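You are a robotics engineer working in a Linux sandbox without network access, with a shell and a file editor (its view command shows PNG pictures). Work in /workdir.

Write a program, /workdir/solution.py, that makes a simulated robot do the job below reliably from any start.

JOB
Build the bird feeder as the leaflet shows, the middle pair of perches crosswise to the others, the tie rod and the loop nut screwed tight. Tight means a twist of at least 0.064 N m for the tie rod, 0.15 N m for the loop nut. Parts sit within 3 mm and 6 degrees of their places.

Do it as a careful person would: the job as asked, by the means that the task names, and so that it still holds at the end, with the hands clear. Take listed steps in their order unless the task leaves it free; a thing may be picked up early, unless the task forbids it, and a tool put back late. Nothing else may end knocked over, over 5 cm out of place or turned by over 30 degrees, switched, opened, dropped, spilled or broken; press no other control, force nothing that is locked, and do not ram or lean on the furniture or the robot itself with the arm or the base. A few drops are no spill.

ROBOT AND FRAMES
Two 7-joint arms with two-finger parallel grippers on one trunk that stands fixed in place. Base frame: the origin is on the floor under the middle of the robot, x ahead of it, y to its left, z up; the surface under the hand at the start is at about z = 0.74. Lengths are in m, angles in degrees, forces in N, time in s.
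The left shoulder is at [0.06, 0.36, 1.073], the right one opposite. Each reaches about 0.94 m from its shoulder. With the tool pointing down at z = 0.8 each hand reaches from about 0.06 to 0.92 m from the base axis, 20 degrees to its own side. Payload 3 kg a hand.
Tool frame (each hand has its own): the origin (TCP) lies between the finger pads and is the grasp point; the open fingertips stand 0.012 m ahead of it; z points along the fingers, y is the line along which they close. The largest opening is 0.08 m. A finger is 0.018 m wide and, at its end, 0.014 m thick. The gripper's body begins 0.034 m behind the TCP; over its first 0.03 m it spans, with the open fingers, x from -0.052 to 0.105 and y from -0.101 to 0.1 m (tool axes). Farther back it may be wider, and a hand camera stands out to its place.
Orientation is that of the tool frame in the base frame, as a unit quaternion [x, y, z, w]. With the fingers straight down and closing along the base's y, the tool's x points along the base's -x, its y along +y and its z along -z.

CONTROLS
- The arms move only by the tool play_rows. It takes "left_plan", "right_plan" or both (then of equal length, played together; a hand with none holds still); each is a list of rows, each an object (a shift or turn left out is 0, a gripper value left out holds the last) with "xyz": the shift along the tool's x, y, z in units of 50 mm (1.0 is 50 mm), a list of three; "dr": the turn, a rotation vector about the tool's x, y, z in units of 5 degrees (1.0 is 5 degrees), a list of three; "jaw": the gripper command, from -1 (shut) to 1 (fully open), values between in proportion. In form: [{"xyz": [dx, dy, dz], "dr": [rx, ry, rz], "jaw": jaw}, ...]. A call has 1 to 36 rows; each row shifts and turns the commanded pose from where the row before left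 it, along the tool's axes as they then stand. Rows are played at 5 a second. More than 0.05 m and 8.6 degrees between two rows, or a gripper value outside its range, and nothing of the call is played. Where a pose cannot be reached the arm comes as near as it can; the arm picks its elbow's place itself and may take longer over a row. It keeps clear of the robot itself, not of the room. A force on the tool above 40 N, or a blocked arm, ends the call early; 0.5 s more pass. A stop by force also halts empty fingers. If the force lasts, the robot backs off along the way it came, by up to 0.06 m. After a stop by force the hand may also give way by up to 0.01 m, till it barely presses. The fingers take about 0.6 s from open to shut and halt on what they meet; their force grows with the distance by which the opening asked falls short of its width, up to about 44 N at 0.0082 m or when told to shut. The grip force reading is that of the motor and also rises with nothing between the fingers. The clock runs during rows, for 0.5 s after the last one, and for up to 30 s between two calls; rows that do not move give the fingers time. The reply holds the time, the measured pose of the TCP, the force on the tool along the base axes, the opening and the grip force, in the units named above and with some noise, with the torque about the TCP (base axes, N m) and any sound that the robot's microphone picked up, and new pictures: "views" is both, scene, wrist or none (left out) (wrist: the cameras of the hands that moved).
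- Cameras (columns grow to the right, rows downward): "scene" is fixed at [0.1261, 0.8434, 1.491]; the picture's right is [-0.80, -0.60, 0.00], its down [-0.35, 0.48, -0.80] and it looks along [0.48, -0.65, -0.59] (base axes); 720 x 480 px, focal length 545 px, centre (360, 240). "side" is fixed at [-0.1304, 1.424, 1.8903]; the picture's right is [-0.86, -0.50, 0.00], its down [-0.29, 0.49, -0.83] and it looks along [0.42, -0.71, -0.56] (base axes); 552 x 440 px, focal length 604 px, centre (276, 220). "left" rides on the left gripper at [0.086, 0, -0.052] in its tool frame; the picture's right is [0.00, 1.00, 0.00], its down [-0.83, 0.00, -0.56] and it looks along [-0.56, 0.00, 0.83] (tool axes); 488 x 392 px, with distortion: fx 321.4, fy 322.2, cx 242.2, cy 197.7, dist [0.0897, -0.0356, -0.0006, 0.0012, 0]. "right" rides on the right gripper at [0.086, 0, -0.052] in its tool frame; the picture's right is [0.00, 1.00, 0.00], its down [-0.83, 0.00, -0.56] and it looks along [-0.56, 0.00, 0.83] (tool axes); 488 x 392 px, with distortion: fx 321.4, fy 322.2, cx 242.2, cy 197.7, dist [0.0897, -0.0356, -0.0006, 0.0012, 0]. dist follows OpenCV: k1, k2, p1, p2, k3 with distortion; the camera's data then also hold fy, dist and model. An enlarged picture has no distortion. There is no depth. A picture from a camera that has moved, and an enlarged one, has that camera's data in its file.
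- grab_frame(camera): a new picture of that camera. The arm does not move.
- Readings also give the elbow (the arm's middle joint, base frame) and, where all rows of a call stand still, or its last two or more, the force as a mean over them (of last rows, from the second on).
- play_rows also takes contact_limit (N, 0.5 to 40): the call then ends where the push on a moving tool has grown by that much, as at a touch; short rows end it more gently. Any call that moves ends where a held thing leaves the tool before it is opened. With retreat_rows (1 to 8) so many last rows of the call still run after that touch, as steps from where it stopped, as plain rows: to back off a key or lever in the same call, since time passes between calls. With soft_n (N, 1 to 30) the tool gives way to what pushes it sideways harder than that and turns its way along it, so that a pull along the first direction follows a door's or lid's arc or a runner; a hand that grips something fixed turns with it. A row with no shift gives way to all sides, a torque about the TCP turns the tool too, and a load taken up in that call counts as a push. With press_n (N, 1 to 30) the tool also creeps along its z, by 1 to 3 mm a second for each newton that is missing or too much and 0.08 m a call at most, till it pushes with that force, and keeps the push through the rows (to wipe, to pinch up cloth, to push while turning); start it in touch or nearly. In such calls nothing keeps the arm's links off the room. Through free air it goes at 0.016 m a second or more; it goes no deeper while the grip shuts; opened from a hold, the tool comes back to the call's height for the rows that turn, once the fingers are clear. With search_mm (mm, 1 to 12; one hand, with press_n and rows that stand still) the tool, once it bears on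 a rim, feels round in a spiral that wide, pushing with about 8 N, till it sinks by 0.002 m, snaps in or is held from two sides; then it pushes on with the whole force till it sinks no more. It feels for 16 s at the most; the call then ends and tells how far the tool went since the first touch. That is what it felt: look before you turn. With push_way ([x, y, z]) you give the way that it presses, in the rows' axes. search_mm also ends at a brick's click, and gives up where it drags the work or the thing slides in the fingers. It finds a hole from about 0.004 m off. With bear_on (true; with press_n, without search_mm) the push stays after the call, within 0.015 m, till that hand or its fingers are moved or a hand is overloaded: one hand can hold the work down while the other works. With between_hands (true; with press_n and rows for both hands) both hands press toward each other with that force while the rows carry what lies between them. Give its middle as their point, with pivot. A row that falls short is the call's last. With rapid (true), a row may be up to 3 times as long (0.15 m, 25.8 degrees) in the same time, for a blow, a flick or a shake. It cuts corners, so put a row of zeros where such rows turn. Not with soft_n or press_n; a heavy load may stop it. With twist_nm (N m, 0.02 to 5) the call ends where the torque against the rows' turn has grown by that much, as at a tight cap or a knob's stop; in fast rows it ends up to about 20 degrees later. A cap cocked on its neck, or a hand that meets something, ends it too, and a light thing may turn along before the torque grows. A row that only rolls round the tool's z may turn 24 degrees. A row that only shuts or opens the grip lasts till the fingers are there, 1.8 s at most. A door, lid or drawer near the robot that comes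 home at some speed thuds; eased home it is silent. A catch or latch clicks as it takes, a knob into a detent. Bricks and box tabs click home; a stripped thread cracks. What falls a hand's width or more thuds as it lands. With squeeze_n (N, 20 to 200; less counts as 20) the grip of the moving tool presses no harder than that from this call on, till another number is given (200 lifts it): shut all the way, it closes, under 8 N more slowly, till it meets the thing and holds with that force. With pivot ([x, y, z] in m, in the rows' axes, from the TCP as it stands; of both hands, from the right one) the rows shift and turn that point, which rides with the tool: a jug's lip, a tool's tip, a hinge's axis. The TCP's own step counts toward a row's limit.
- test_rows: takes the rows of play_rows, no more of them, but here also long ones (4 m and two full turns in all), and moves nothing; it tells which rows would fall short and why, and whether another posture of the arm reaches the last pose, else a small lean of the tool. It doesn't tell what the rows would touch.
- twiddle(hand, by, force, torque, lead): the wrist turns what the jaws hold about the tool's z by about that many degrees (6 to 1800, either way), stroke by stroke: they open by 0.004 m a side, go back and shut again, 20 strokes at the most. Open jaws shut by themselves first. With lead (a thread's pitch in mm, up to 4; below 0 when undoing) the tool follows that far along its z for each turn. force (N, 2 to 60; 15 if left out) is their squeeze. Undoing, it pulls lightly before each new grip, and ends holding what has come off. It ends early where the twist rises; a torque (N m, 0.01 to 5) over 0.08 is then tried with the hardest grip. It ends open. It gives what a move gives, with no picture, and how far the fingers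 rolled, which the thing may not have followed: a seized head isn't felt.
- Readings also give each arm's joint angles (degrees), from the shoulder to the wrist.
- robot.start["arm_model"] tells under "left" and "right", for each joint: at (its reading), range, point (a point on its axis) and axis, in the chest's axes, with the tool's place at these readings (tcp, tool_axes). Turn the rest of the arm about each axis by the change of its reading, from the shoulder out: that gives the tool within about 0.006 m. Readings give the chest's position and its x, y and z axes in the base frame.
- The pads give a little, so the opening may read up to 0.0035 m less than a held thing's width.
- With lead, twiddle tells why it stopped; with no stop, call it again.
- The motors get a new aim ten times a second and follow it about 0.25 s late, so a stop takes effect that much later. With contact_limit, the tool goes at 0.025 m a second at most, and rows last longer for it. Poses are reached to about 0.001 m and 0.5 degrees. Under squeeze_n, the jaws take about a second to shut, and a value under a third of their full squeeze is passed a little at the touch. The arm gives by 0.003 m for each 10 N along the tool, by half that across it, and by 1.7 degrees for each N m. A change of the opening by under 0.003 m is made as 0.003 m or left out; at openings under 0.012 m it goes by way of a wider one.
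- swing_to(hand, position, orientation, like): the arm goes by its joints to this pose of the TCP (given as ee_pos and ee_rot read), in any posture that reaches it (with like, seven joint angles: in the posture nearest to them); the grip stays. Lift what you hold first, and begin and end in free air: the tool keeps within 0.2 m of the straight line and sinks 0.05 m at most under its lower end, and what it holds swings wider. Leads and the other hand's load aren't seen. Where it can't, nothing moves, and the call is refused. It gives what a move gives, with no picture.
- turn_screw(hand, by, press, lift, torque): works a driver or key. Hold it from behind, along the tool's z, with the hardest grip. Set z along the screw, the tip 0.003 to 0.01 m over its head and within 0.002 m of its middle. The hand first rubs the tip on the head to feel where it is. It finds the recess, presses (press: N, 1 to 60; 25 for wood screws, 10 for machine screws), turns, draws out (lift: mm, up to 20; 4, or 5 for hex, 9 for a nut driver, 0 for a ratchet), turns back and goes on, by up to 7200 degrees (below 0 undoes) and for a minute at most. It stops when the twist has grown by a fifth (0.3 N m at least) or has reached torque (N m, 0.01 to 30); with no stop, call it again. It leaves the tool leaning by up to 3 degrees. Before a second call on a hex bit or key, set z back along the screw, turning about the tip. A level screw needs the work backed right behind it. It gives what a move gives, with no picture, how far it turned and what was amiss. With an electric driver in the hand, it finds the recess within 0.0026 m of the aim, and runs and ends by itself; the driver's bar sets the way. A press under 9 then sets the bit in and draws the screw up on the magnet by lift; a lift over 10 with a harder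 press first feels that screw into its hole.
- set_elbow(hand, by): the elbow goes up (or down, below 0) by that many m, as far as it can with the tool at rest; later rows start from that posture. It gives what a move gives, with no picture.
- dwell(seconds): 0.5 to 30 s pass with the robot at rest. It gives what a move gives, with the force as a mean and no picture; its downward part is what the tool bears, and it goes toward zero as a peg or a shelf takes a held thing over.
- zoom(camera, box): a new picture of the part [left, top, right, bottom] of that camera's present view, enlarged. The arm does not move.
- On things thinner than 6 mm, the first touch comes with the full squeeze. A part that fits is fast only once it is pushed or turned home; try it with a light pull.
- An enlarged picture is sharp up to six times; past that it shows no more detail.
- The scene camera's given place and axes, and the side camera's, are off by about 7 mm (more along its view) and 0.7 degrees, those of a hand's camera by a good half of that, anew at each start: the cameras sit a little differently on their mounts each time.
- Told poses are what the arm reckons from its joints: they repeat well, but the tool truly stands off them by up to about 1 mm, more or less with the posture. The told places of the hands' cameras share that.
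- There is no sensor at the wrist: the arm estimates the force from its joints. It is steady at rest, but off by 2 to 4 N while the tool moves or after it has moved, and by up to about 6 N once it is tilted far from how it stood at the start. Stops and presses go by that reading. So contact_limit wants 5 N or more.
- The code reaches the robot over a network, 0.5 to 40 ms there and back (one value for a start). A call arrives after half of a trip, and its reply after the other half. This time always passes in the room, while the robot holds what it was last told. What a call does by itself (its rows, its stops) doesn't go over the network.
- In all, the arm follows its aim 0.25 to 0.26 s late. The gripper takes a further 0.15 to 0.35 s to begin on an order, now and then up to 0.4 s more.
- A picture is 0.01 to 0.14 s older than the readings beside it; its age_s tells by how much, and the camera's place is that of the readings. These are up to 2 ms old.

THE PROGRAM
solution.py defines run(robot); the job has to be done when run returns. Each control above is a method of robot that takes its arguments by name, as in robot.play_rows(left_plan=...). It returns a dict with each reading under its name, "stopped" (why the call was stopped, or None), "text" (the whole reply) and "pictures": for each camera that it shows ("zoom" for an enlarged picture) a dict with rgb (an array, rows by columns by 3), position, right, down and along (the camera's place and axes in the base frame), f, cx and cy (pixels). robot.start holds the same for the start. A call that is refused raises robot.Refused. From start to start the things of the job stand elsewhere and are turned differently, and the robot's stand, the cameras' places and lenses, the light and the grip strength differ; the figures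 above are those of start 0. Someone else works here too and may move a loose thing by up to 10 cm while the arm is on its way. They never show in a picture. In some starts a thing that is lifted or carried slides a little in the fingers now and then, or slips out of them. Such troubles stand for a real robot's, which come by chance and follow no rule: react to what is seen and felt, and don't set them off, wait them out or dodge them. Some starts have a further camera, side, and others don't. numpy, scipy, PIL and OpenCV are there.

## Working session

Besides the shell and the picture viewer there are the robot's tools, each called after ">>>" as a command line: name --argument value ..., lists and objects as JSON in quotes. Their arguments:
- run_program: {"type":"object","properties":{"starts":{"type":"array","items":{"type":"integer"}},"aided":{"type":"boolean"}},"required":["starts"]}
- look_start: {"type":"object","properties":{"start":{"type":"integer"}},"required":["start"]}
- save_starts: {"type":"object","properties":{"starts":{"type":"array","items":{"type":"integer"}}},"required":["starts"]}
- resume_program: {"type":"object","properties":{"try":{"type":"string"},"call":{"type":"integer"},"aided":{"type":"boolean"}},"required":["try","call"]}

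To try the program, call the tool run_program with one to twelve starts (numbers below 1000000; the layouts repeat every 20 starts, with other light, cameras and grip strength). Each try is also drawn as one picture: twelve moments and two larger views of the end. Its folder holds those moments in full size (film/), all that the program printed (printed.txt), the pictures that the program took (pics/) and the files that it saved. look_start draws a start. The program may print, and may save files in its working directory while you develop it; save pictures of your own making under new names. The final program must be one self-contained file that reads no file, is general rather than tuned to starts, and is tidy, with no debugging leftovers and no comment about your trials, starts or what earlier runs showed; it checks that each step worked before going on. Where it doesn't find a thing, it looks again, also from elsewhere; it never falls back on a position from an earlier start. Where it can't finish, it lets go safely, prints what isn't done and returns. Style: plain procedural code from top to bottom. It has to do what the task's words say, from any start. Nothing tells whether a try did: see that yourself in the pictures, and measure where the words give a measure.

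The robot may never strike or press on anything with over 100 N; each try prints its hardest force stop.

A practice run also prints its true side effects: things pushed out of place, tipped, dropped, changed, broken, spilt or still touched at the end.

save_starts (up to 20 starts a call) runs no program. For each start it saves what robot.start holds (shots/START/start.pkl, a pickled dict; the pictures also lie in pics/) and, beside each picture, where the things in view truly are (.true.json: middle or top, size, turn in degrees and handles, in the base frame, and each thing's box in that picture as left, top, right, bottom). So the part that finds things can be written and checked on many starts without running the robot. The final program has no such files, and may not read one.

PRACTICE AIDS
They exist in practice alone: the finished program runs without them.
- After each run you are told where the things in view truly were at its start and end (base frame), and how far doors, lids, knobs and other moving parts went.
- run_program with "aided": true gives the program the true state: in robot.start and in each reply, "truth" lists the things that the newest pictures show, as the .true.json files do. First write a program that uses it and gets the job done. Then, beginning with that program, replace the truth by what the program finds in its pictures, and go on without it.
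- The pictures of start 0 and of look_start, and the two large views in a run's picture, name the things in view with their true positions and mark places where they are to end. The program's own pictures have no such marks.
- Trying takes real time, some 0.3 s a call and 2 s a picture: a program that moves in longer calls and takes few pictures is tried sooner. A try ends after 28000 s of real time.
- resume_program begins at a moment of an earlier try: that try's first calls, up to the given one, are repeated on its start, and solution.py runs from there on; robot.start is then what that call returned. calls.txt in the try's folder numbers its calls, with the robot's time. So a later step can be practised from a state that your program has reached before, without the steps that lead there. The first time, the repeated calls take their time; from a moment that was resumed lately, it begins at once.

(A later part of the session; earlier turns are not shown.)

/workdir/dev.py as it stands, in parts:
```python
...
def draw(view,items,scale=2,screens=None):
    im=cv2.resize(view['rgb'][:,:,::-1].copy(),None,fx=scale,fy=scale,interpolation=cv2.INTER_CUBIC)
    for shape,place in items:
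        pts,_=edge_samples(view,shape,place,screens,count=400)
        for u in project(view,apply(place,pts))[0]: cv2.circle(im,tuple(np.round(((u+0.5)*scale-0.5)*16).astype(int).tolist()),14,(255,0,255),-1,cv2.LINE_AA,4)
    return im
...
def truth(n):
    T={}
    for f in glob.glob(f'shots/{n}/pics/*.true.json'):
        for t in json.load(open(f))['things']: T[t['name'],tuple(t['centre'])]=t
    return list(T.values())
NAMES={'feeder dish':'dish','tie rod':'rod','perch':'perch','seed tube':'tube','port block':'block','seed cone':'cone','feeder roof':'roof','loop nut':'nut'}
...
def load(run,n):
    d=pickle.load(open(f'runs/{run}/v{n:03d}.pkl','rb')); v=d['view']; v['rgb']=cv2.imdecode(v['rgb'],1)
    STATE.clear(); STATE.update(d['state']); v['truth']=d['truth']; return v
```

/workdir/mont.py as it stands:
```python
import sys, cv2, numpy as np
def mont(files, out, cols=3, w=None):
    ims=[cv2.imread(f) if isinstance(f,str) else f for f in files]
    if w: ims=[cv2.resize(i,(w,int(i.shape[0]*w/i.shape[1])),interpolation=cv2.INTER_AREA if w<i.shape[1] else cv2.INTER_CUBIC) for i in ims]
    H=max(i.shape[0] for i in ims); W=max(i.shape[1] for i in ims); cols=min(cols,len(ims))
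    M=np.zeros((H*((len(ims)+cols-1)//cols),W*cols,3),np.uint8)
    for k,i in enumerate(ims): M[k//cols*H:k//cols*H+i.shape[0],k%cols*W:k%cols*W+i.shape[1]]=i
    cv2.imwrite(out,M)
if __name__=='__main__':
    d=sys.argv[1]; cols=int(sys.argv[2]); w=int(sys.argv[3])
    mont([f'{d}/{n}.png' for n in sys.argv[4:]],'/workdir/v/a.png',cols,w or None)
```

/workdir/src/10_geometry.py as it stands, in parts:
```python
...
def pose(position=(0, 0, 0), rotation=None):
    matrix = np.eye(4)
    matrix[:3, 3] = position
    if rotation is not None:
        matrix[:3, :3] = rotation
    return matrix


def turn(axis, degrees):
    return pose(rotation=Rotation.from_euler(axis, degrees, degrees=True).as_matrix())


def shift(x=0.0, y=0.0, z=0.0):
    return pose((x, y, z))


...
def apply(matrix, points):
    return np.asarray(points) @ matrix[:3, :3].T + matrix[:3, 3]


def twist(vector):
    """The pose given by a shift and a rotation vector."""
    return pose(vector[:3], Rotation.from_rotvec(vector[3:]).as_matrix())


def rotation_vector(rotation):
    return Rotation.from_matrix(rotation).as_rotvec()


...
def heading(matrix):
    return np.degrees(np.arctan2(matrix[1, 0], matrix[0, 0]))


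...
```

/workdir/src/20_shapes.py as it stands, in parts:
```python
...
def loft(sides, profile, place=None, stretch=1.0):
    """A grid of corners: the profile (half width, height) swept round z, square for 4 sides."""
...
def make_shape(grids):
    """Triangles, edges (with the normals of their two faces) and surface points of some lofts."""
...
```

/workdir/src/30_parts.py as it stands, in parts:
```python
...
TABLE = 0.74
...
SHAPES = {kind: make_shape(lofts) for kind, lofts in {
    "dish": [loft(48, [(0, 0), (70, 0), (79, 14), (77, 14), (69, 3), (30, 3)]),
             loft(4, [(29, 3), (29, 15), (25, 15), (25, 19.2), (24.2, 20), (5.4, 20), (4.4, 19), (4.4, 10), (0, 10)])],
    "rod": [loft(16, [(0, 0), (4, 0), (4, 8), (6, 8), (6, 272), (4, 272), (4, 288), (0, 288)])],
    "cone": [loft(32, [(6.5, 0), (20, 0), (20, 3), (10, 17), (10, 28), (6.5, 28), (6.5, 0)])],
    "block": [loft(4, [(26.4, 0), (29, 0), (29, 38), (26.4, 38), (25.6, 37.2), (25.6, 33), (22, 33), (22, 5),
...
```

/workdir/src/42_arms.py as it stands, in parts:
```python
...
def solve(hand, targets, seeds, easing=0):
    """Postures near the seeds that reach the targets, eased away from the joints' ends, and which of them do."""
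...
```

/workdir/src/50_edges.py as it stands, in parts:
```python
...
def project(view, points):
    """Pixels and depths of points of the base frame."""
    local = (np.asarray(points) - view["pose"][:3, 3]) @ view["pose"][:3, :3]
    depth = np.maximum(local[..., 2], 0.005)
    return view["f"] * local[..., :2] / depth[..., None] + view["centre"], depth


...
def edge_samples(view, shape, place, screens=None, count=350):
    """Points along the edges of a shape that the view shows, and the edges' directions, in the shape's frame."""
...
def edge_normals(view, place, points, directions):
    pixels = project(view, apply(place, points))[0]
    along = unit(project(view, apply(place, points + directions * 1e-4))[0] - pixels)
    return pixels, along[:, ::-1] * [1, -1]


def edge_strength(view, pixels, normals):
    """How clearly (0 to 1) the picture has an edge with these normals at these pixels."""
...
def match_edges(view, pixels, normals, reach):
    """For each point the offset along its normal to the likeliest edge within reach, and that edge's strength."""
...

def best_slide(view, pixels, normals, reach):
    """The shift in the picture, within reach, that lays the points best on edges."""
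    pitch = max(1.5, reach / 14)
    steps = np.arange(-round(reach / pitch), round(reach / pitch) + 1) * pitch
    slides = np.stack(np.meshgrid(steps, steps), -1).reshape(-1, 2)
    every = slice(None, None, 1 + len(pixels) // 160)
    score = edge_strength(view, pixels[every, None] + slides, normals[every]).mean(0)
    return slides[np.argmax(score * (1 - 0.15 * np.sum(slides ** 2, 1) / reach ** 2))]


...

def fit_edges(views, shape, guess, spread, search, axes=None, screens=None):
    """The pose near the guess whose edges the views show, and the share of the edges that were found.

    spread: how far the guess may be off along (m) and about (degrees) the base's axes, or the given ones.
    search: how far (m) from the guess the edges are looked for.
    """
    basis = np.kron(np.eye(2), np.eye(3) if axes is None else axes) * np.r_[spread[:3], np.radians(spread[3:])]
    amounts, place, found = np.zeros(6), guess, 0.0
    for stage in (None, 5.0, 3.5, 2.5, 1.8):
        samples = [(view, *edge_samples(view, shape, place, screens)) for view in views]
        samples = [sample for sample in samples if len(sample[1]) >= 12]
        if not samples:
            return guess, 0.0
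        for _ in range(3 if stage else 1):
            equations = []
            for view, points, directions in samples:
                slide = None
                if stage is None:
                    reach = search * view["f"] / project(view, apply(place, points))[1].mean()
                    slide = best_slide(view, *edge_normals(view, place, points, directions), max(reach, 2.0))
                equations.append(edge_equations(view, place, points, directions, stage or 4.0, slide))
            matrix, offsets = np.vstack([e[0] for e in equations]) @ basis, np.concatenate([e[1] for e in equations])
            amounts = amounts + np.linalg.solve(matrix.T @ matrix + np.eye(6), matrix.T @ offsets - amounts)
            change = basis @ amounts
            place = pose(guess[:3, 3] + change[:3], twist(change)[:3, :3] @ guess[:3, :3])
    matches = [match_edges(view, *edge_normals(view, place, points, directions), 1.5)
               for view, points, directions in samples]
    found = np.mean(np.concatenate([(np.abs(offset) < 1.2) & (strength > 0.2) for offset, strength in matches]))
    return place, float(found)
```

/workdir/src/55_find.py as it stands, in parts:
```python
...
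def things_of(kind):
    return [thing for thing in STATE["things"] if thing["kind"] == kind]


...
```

View /workdir/v/a.png

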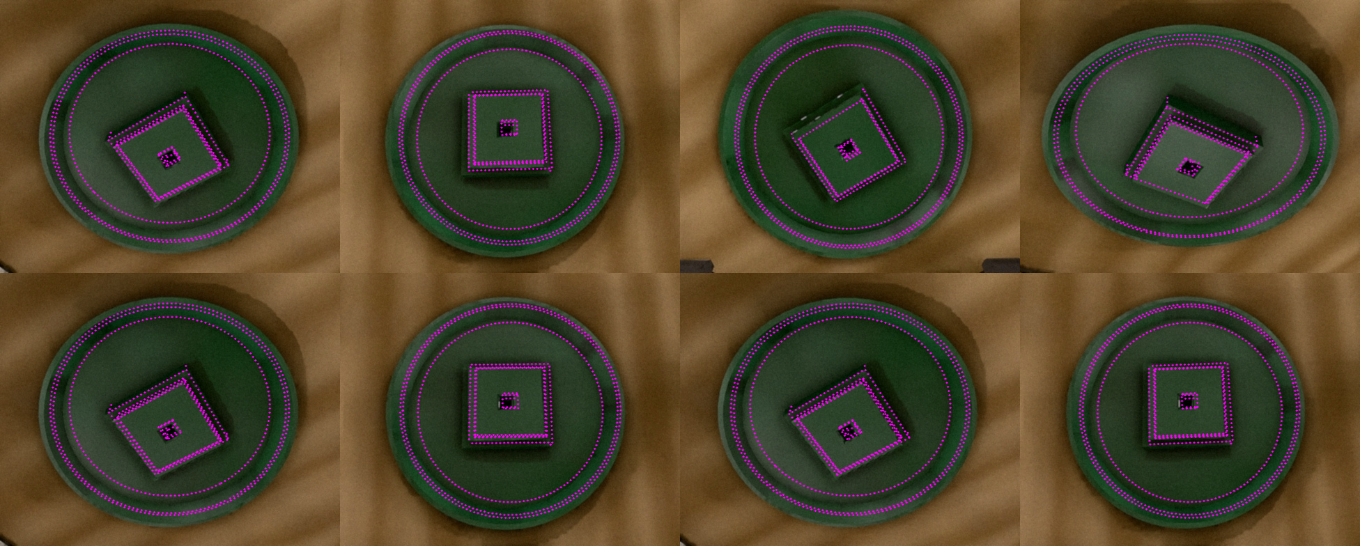

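```bash
cd /workdir && cat > t11.py <<'E'
from dev import *
print(truth(0)[0])
for n in range(20):
    T=truth(n); s={}
    for t in T: s.setdefault(NAMES[t['name']],set()).add(tuple(np.round(np.array(t['size'])*1000,1).tolist()))
    print(n,{k:sorted(v) for k,v in sorted(s.items())})
E
python3 t11.py
```

```text
{'name': 'feeder dish', 'centre': [0.595, 0.028, 0.75], 'size': [0.158, 0.154, 0.02], 'yaw': 173.0, 'tilt': 0, 'foot_top_z': [0.74, 0.76], 'box': [51, 32, 180, 157]}
0 {'block': [(94.0, 58.0, 38.0)], 'cone': [(40.0, 38.0, 28.0)], 'dish': [(158.0, 154.0, 20.0)], 'perch': [(59.0, 14.0, 21.0)], 'rod': [(12.0, 12.0, 288.0)], 'roof': [(110.0, 110.0, 40.0)], 'tube': [(50.0, 50.0, 50.0)]}
1 {'block': [(94.0, 58.0, 38.0)], 'cone': [(40.0, 38.0, 28.0)], 'dish': [(158.0, 154.0, 20.0)], 'perch': [(59.0, 14.0, 21.0)], 'rod': [(12.0, 12.0, 288.0)], 'roof': [(110.0, 110.0, 40.0)], 'tube': [(50.0, 50.0, 50.0)]}
2 {'block': [(94.0, 58.0, 38.0)], 'cone': [(40.0, 38.0, 28.0)], 'dish': [(158.0, 154.0, 20.0)], 'perch': [(59.0, 14.0, 21.0)], 'rod': [(12.0, 12.0, 288.0)], 'roof': [(110.0, 110.0, 40.0)], 'tube': [(50.0, 50.0, 50.0)]}
3 {'block': [(94.0, 58.0, 38.0)], 'cone': [(40.0, 38.0, 28.0)], 'dish': [(158.0, 154.0, 20.0)], 'perch': [(59.0, 14.0, 21.0)], 'rod': [(12.0, 12.0, 288.0)], 'roof': [(110.0, 110.0, 40.0)], 'tube': [(50.0, 50.0, 50.0)]}
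4 {'block': [(94.0, 58.0, 38.0)], 'cone': [(40.0, 38.0, 28.0)], 'dish': [(158.0, 154.0, 20.0)], 'perch': [(59.0, 14.0, 21.0)], 'rod': [(12.0, 12.0, 288.0)], 'roof': [(110.0, 110.0, 40.0)], 'tube': [(50.0, 50.0, 50.0)]}
5 {'block': [(94.0, 58.0, 38.0)], 'cone': [(40.0, 38.0, 28.0)], 'dish': [(158.0, 154.0, 20.0)], 'perch': [(59.0, 14.0, 21.0)], 'rod': [(12.0, 12.0, 288.0)], 'roof': [(110.0, 110.0, 40.0)], 'tube': [(50.0, 50.0, 50.0)]}
6 {'block': [(94.0, 58.0, 38.0)], 'cone': [(40.0, 38.0, 28.0)], 'dish': [(158.0, 154.0, 20.0)], 'perch': [(59.0, 14.0, 21.0)], 'rod': [(12.0, 12.0, 288.0)], 'roof': [(110.0, 110.0, 40.0)], 'tube': [(50.0, 50.0, 50.0)]}
7 {'block': [(94.0, 58.0, 38.0)], 'cone': [(40.0, 38.0, 28.0)], 'dish': [(158.0, 154.0, 20.0)], 'perch': [(59.0, 14.0, 21.0)], 'rod': [(12.0, 12.0, 288.0)], 'roof': [(110.0, 110.0, 40.0)], 'tube': [(50.0, 50.0, 50.0)]}
8 {'block': [(94.0, 58.0, 38.0)], 'cone': [(40.0, 38.0, 28.0)], 'dish': [(158.0, 154.0, 20.0)], 'perch': [(59.0, 14.0, 21.0)], 'rod': [(12.0, 12.0, 288.0)], 'roof': [(110.0, 110.0, 40.0)], 'tube': [(50.0, 50.0, 50.0)]}
9 {'block': [(94.0, 58.0, 38.0)], 'cone': [(40.0, 38.0, 28.0)], 'dish': [(158.0, 154.0, 20.0)], 'perch': [(59.0, 14.0, 21.0)], 'rod': [(12.0, 12.0, 288.0)], 'roof': [(110.0, 110.0, 40.0)], 'tube': [(50.0, 50.0, 50.0)]}
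10 {'block': [(94.0, 58.0, 38.0)], 'cone': [(40.0, 38.0, 28.0)], 'dish': [(158.0, 154.0, 20.0)], 'perch': [(59.0, 14.0, 21.0)], 'rod': [(12.0, 12.0, 288.0)], 'roof': [(110.0, 110.0, 40.0)], 'tube': [(50.0, 50.0, 50.0)]}
11 {'block': [(94.0, 58.0, 38.0)], 'cone': [(40.0, 38.0, 28.0)], 'dish': [(158.0, 154.0, 20.0)], 'perch': [(59.0, 14.0, 21.0)], 'rod': [(12.0, 12.0, 288.0)], 'roof': [(110.0, 110.0, 40.0)], 'tube': [(50.0, 50.0, 50.0)]}
12 {'block': [(94.0, 58.0, 38.0)], 'cone': [(40.0, 38.0, 28.0)], 'dish': [(158.0, 154.0, 20.0)], 'perch': [(59.0, 14.0, 21.0)], 'rod': [(12.0, 12.0, 288.0)], 'roof': [(110.0, 110.0, 40.0)], 'tube': [(50.0, 50.0, 50.0)]}
13 {'block': [(94.0, 58.0, 38.0)], 'cone': [(40.0, 38.0, 28.0)], 'dish': [(158.0, 154.0, 20.0)], 'perch': [(59.0, 14.0, 21.0)], 'rod': [(12.0, 12.0, 288.0)], 'roof': [(110.0, 110.0, 40.0)], 'tube': [(50.0, 50.0, 50.0)]}
14 {'block': [(94.0, 58.0, 38.0)], 'cone': [(40.0, 38.0, 28.0)], 'dish': [(158.0, 154.0, 20.0)], 'perch': [(59.0, 14.0, 21.0)], 'rod': [(12.0, 12.0, 288.0)], 'roof': [(110.0, 110.0, 40.0)], 'tube': [(50.0, 50.0, 50.0)]}
15 {'block': [(94.0, 58.0, 38.0)], 'cone': [(40.0, 38.0, 28.0)], 'dish': [(158.0, 154.0, 20.0)], 'perch': [(59.0, 14.0, 21.0)], 'rod': [(12.0, 12.0, 288.0)], 'roof': [(110.0, 110.0, 40.0)], 'tube': [(50.0, 50.0, 50.0)]}
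16 {'block': [(94.0, 58.0, 38.0)], 'cone': [(40.0, 38.0, 28.0)], 'dish': [(158.0, 154.0, 20.0)], 'perch': [(59.0, 14.0, 21.0)], 'rod': [(12.0, 12.0, 288.0)], 'roof': [(110.0, 110.0, 40.0)], 'tube': [(50.0, 50.0, 50.0)]}
17 {'block': [(94.0, 58.0, 38.0)], 'cone': [(40.0, 38.0, 28.0)], 'dish': [(158.0, 154.0, 20.0)], 'perch': [(59.0, 14.0, 21.0)], 'rod': [(12.0, 12.0, 288.0)], 'roof': [(110.0, 110.0, 40.0)], 'tube': [(50.0, 50.0, 50.0)]}
18 {'block': [(94.0, 58.0, 38.0)], 'cone': [(40.0, 38.0, 28.0)], 'dish': [(158.0, 154.0, 20.0)], 'perch': [(59.0, 14.0, 21.0)], 'rod': [(12.0, 12.0, 288.0)], 'roof': [(110.0, 110.0, 40.0)], 'tube': [(50.0, 50.0, 50.0)]}
19 {'block': [(94.0, 58.0, 38.0)], 'cone': [(40.0, 38.0, 28.0)], 'dish': [(158.0, 154.0, 20.0)], 'perch': [(59.0, 14.0, 21.0)], 'rod': [(12.0, 12.0, 288.0)], 'roof': [(110.0, 110.0, 40.0)], 'tube': [(50.0, 50.0, 50.0)]}
```

```bash
cd /workdir && python3 - <<'E'
p='src/50_edges.py'; s=open(p).read()
a=s.index('def best_slide'); b=s.index('def fit_edges')
s=s[:a]+'''def edge_slopes(view, place, points, normals):
    """How far (pixels) each edge moves with a shift and a turn (base axes, about the place's origin)."""
    world = apply(place, points)
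    local = (world - view["pose"][:3, 3]) @ view["pose"][:3, :3]
    slope = np.column_stack([normals, -np.sum(normals * local[:, :2], 1) / local[:, 2]]) * view["f"] / local[:, 2:]
    slope = slope @ view["pose"][:3, :3].T
    return np.hstack([slope, np.cross(world - place[:3, 3], slope)])


def rough_offsets(view, pixels, normals, slopes, reach):
    """Offsets that lay the points best on edges: a slide within reach, and the two likeliest changes of outline."""
    pitch = max(1.5, reach / 11)
    steps = np.arange(-round(reach / pitch), round(reach / pitch) + 1) * pitch
    slides = np.stack(np.meshgrid(steps, steps), -1).reshape(-1, 2)
    slopes = slopes - normals @ np.linalg.lstsq(normals, slopes, rcond=None)[0]
    modes, sizes = np.linalg.svd(slopes, full_matrices=False)[:2]
    counts = np.minimum((sizes[:2] / np.sqrt(len(pixels)) * 0.8).astype(int), (5, 3))
    every, best = slice(None, None, 1 + len(pixels) // 130), (-1.0, None)
    for steps in np.ndindex(*(2 * counts + 1)):
        amounts = (steps - counts) * 1.7 / (counts + 0.5)
        offsets = modes[:, :2] @ (sizes[:2] * amounts)
        score = edge_strength(view, (pixels + normals * offsets[:, None])[every, None] + slides, normals[every]).mean(0)
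        score *= 1 - 0.15 * np.sum(slides ** 2, 1) / reach ** 2 - 0.03 * amounts @ amounts
        if score.max() > best[0]:
            best = (score.max(), offsets + normals @ slides[score.argmax()])
    return best[1]


def edge_equations(view, place, points, directions, reach):
    """Weighted equations for the shift and turn that lay each point on the likeliest edge within reach."""
    pixels, normals = edge_normals(view, place, points, directions)
    offsets, strength = match_edges(view, pixels, normals, reach)
    scale = np.sqrt(strength / (1 + (offsets / (0.4 * reach)) ** 2) * 40 / max(len(points), 150)) / max(0.3 * reach, 0.5)
    return edge_slopes(view, place, points, normals) * scale[:, None], offsets * scale


def rough_equations(view, place, points, directions, basis, search):
    pixels, normals = edge_normals(view, place, points, directions)
    slopes = edge_slopes(view, place, points, normals)
    reach = max(search * view["f"] / project(view, apply(place, points))[1].mean(), 2.0)
    scale = 5 / np.sqrt(max(len(points), 150))
    return slopes * scale, rough_offsets(view, pixels, normals, slopes @ basis, reach) * scale


'''+s[b:]
old=s[s.index('            equations = []\n'):s.index('            matrix, offsets = np.vstack')]
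s=s.replace(old,'''            equations = [edge_equations(view, place, *edges, stage) if stage
                         else rough_equations(view, place, *edges, basis, search) for view, *edges in samples]
''')
open(p,'w').write(s)
E
cat > t10.py <<'E'
from dev import *
for n in (9,10,11,12,21,22,33,34):
    v=load('015_start6',n); d=things_of('dish')[0]; t=time.time()
    p,s=fit_edges([v],SHAPES['dish'],d['pose'],(0.008,0.008,0.008,1,1,3),0.012,screens=v['screens']); print(n,round(s,2),((p[:3,3]-[.614,.254,.74])@v['pose'][:3,:3]*1000).round(1),round(time.time()-t,2))
E
python3 t10.py
```

```text
9 0.44 [ -1.5   1.1 -15.9] 0.1
10 0.49 [ -1.    1.1 -14. ] 0.09
11 0.49 [ -0.8   1.  -14.2] 0.12
12 0.44 [ -1.3   1.2 -13.8] 0.23
21 0.49 [ -1.5   1.2 -14.6] 0.1
22 0.49 [ -1.4   1.  -13.2] 0.09
33 0.49 [ -1.7   1.2 -15.2] 0.1
34 0.48 [ -1.1   1.2 -13.2] 0.09
```

```bash
cd /workdir && cat > bundle.py <<'E'
from dev import *
def locate(shape,pts,dirs):
    a=shape['ends'][:,0]; d=shape['ends'][:,1]-a; L=np.maximum((d*d).sum(1),1e-16)
    t=np.clip(((pts[:,None]-a)*d).sum(2)/L,0,1); dist=np.linalg.norm(pts[:,None]-a-t[...,None]*d,axis=2)+(L<1e-14)
    i=dist.argmin(1); return i,t[np.arange(len(pts)),i]
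def bundle(build,par,obs,mounts,poses,priors,free_mount=True,psig=1.0,focal=0.0001,reaches=(5,4,3,3,2.5,2,2,2)):
    """obs: (view, mount key, pose key). mounts: key->4x4 ; poses: key->4x4; priors: key->sigma6"""
    names=list(par); p0=np.array([par[n] for n in names],float); p=p0.copy(); mk=list(mounts); pk=list(poses)
    N=len(p)+7*len(mk)+6*len(pk); x=np.zeros(N); M0=dict(mounts); P0=dict(poses)
    sig=np.r_[[psig]*len(p),np.tile(np.r_[.004,.004,.008,[.008]*3,focal] if free_mount else [1e-6]*7,len(mk)),np.concatenate([np.r_[priors[k][:3],np.radians(priors[k][3:])] for k in pk])]
    for reach in reaches:
        p=p0+x[:len(p)]; shape=make_shape(build(**dict(zip(names,p)))); dends=[]
        for j in range(len(p)):
            q=p.copy(); q[j]+=0.01; dends.append((make_shape(build(**dict(zip(names,q))))['ends']-shape['ends'])/0.01)
        H=np.diag(1/sig**2); g=-x/sig**2; shares=[]
        for v,m,k in obs:
            im=len(p)+7*mk.index(m); ip=len(p)+7*len(mk)+6*pk.index(k)
            mounts[m]=M0[m]@twist(x[im:im+6]); v['pose']=v['told']@mounts[m]; v.setdefault('f0',v['f']); v['f']=v['f0']*(1+x[im+6])
            P=poses[k]=pose(P0[k][:3,3]+x[ip:ip+3],twist(x[ip:ip+6])[:3,:3]@P0[k][:3,:3])
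            pts,dirs=edge_samples(v,shape,P,v['screens'])
            if len(pts)<12: continue
            px,nr=edge_normals(v,P,pts,dirs); off,st=match_edges(v,px,nr,reach); S=edge_slopes(v,P,pts,nr)
            w=np.sqrt(st/(1+(off/(0.4*reach))**2)*40/max(len(pts),150))/0.6; J=np.zeros((len(pts),N)); J[:,ip:ip+6]=S
            A=v['pose'][:3,:3]; W=apply(P,pts); J[:,im:im+3]=-S[:,:3]@A; J[:,im+3:im+6]=-np.cross(W-v['pose'][:3,3],S[:,:3])@A; J[:,im+6]=((px-v['centre'])*nr).sum(1)
            i,t=locate(shape,pts,dirs)
            for j,de in enumerate(dends): J[:,j]=(((de[i,0]*(1-t[:,None])+de[i,1]*t[:,None])@P[:3,:3].T)*S[:,:3]).sum(1)
            J*=w[:,None]; H+=J.T@J; g+=J.T@(off*w); shares.append(np.mean((np.abs(off)<1.2)&(st>0.2)))
        x+=np.linalg.solve(H,g)
    sd=np.sqrt(np.diag(np.linalg.inv(H)))
    print('share',np.mean(shares).round(3),' '.join(f'{n}={p0[j]+x[j]:.2f}±{sd[j]:.2f}' for j,n in enumerate(names)))
    return shape,x[len(p):len(p)+7*len(mk)].reshape(-1,7),dict(zip(names,p0+x[:len(p)]))
E
cat > t12.py <<'E'
from bundle import *
def build(R,h,Ri,Rf,zf,b1,z1,b2,z2,hole):
    return [loft(48, [(0, 0), (70, 0), (R, h), (Ri, h), (Rf, zf), (30, zf)]),
             loft(4, [(b1, zf), (b1, z1), (b2, z1), (b2, z2-.8), (b2-.8, z2), (hole+1, z2), (hole, z2-1), (hole, 10), (0, 10)])]
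par=dict(R=79,h=14,Ri=77,Rf=69,zf=3,b1=29,z1=15,b2=25,z2=20,hole=4.4)
obs=[];mounts={};poses={};pri={}
for s in (0,2,8,10):
    st=pickle.load(open(f'runs/015_start{s}/cp_survey.pkl','rb'))[0]
    for n in range(9,19):
        v=load(f'015_start{s}',n); obs.append((v,(s,v['hand']),s)); mounts[s,v['hand']]=st['mount',v['hand']]
        t=[t for t in v['truth'] if t['name']=='feeder dish'][0]; poses[s]=shift(*t['centre'][:2],TABLE)@turn('z',t['yaw']); pri[s]=(.001,.001,.0005,.05,.05,1)
for n in (9,10,11,12):
    v=load('015_start6',n); obs.append((v,(6,'right'),6)); mounts[6,'right']=shift(.0013,-.001,.014); poses[6]=shift(.614,.254,TABLE)@turn('z',1); pri[6]=(.001,.001,.0005,.05,.05,1)
shape,x,par=bundle(build,par,obs,mounts,poses,pri,focal=float(sys.argv[1]))
for (k,m),xx in zip(mounts.items(),x): print(k,(m[:3,3]*1000).round(1),np.degrees(rotation_vector(m[:3,:3])).round(2),xx[6].round(4))
for k,P in poses.items(): print(k,P[:3,3],heading(P))
mont([draw(obs[i][0],[(shape,poses[obs[i][2]])],1) for i in (1,2,14,33)],'v/a.png',2,680)
pickle.dump(mounts,open('v/mounts015.pkl','wb'))
E
python3 t12.py 0.01; python3 t12.py 0.0001
```

```text
share 0.805 R=79.86±0.21 h=15.63±0.23 Ri=76.77±0.20 Rf=67.79±0.19 zf=4.62±0.24 b1=28.99±0.09 z1=14.40±0.25 b2=25.22±0.08 z2=19.16±0.23 hole=4.00±0.06
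(0, 'right') [-1.6 -0.7 -2.8] [-0.19 -0.38 -0.09] 0.0055
(0, 'left') [-3.7 -0.   1.9] [-0.05  0.11 -0.32] -0.0017
(2, 'right') [-5.   1.2  8.4] [-0.1  -0.36  0.04] 0.0083
(2, 'left') [-3.7 -6.7 -0.1] [-0.35  0.41 -0.44] -0.0007
(8, 'right') [-1.6  0.9  0. ] [-0.08 -0.22 -0.29] 0.0022
(8, 'left') [-1.2  0.2  8.5] [ 0.49 -0.23 -0.61] 0.0036
(10, 'right') [ 0.7 -0.4 -0.9] [ 0.09  0.03 -0.25] 0.0042
(10, 'left') [ 2.2  0.7 -6.6] [-0.01  0.21  0.18] 0.0026
(6, 'right') [ 0.3  0.5 16.1] [0.4  0.21 0.24] 0.0033
0 [0.5947 0.0288 0.7405] 173.11795586709496
2 [0.6644 0.0451 0.7392] -10.030750266496199
8 [0.5363 0.0063 0.7403] -93.68888028923308
10 [0.4905 0.0612 0.7402] -2.2565062835459964
6 [0.6143 0.2539 0.7401] 0.9426132542104959
share 0.804 R=80.09±0.06 h=15.65±0.22 Ri=77.00±0.06 Rf=68.00±0.07 zf=4.59±0.24 b1=29.08±0.04 z1=14.33±0.25 b2=25.29±0.03 z2=19.16±0.23 hole=4.02±0.06
(0, 'right') [-1.6 -0.9 -2.3] [-0.21 -0.38 -0.1 ] 0.0
(0, 'left') [-3.6  0.1  1. ] [-0.03  0.09 -0.36] -0.0
(2, 'right') [-5.   1.   9.6] [-0.11 -0.35  0.07] 0.0
(2, 'left') [-3.7 -6.7 -0.8] [-0.34  0.41 -0.45] -0.0
(8, 'right') [-1.6  0.9 -0.2] [-0.08 -0.23 -0.3 ] -0.0
(8, 'left') [-1.1  0.1  8.6] [ 0.49 -0.23 -0.62] 0.0
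(10, 'right') [ 0.7 -0.4 -0.7] [ 0.08  0.03 -0.26] 0.0
(10, 'left') [ 2.2  0.7 -6.8] [-0.01  0.22  0.17] -0.0
(6, 'right') [ 0.3  0.5 16.1] [0.39 0.22 0.23] 0.0
0 [0.5947 0.0288 0.7404] 173.1330966155813
2 [0.6644 0.0451 0.7392] -10.052336765546954
8 [0.5363 0.0063 0.7403] -93.68021412004428
10 [0.4905 0.0612 0.7402] -2.2487502881277024
6 [0.6143 0.2539 0.7401] 0.9465034644909015
```

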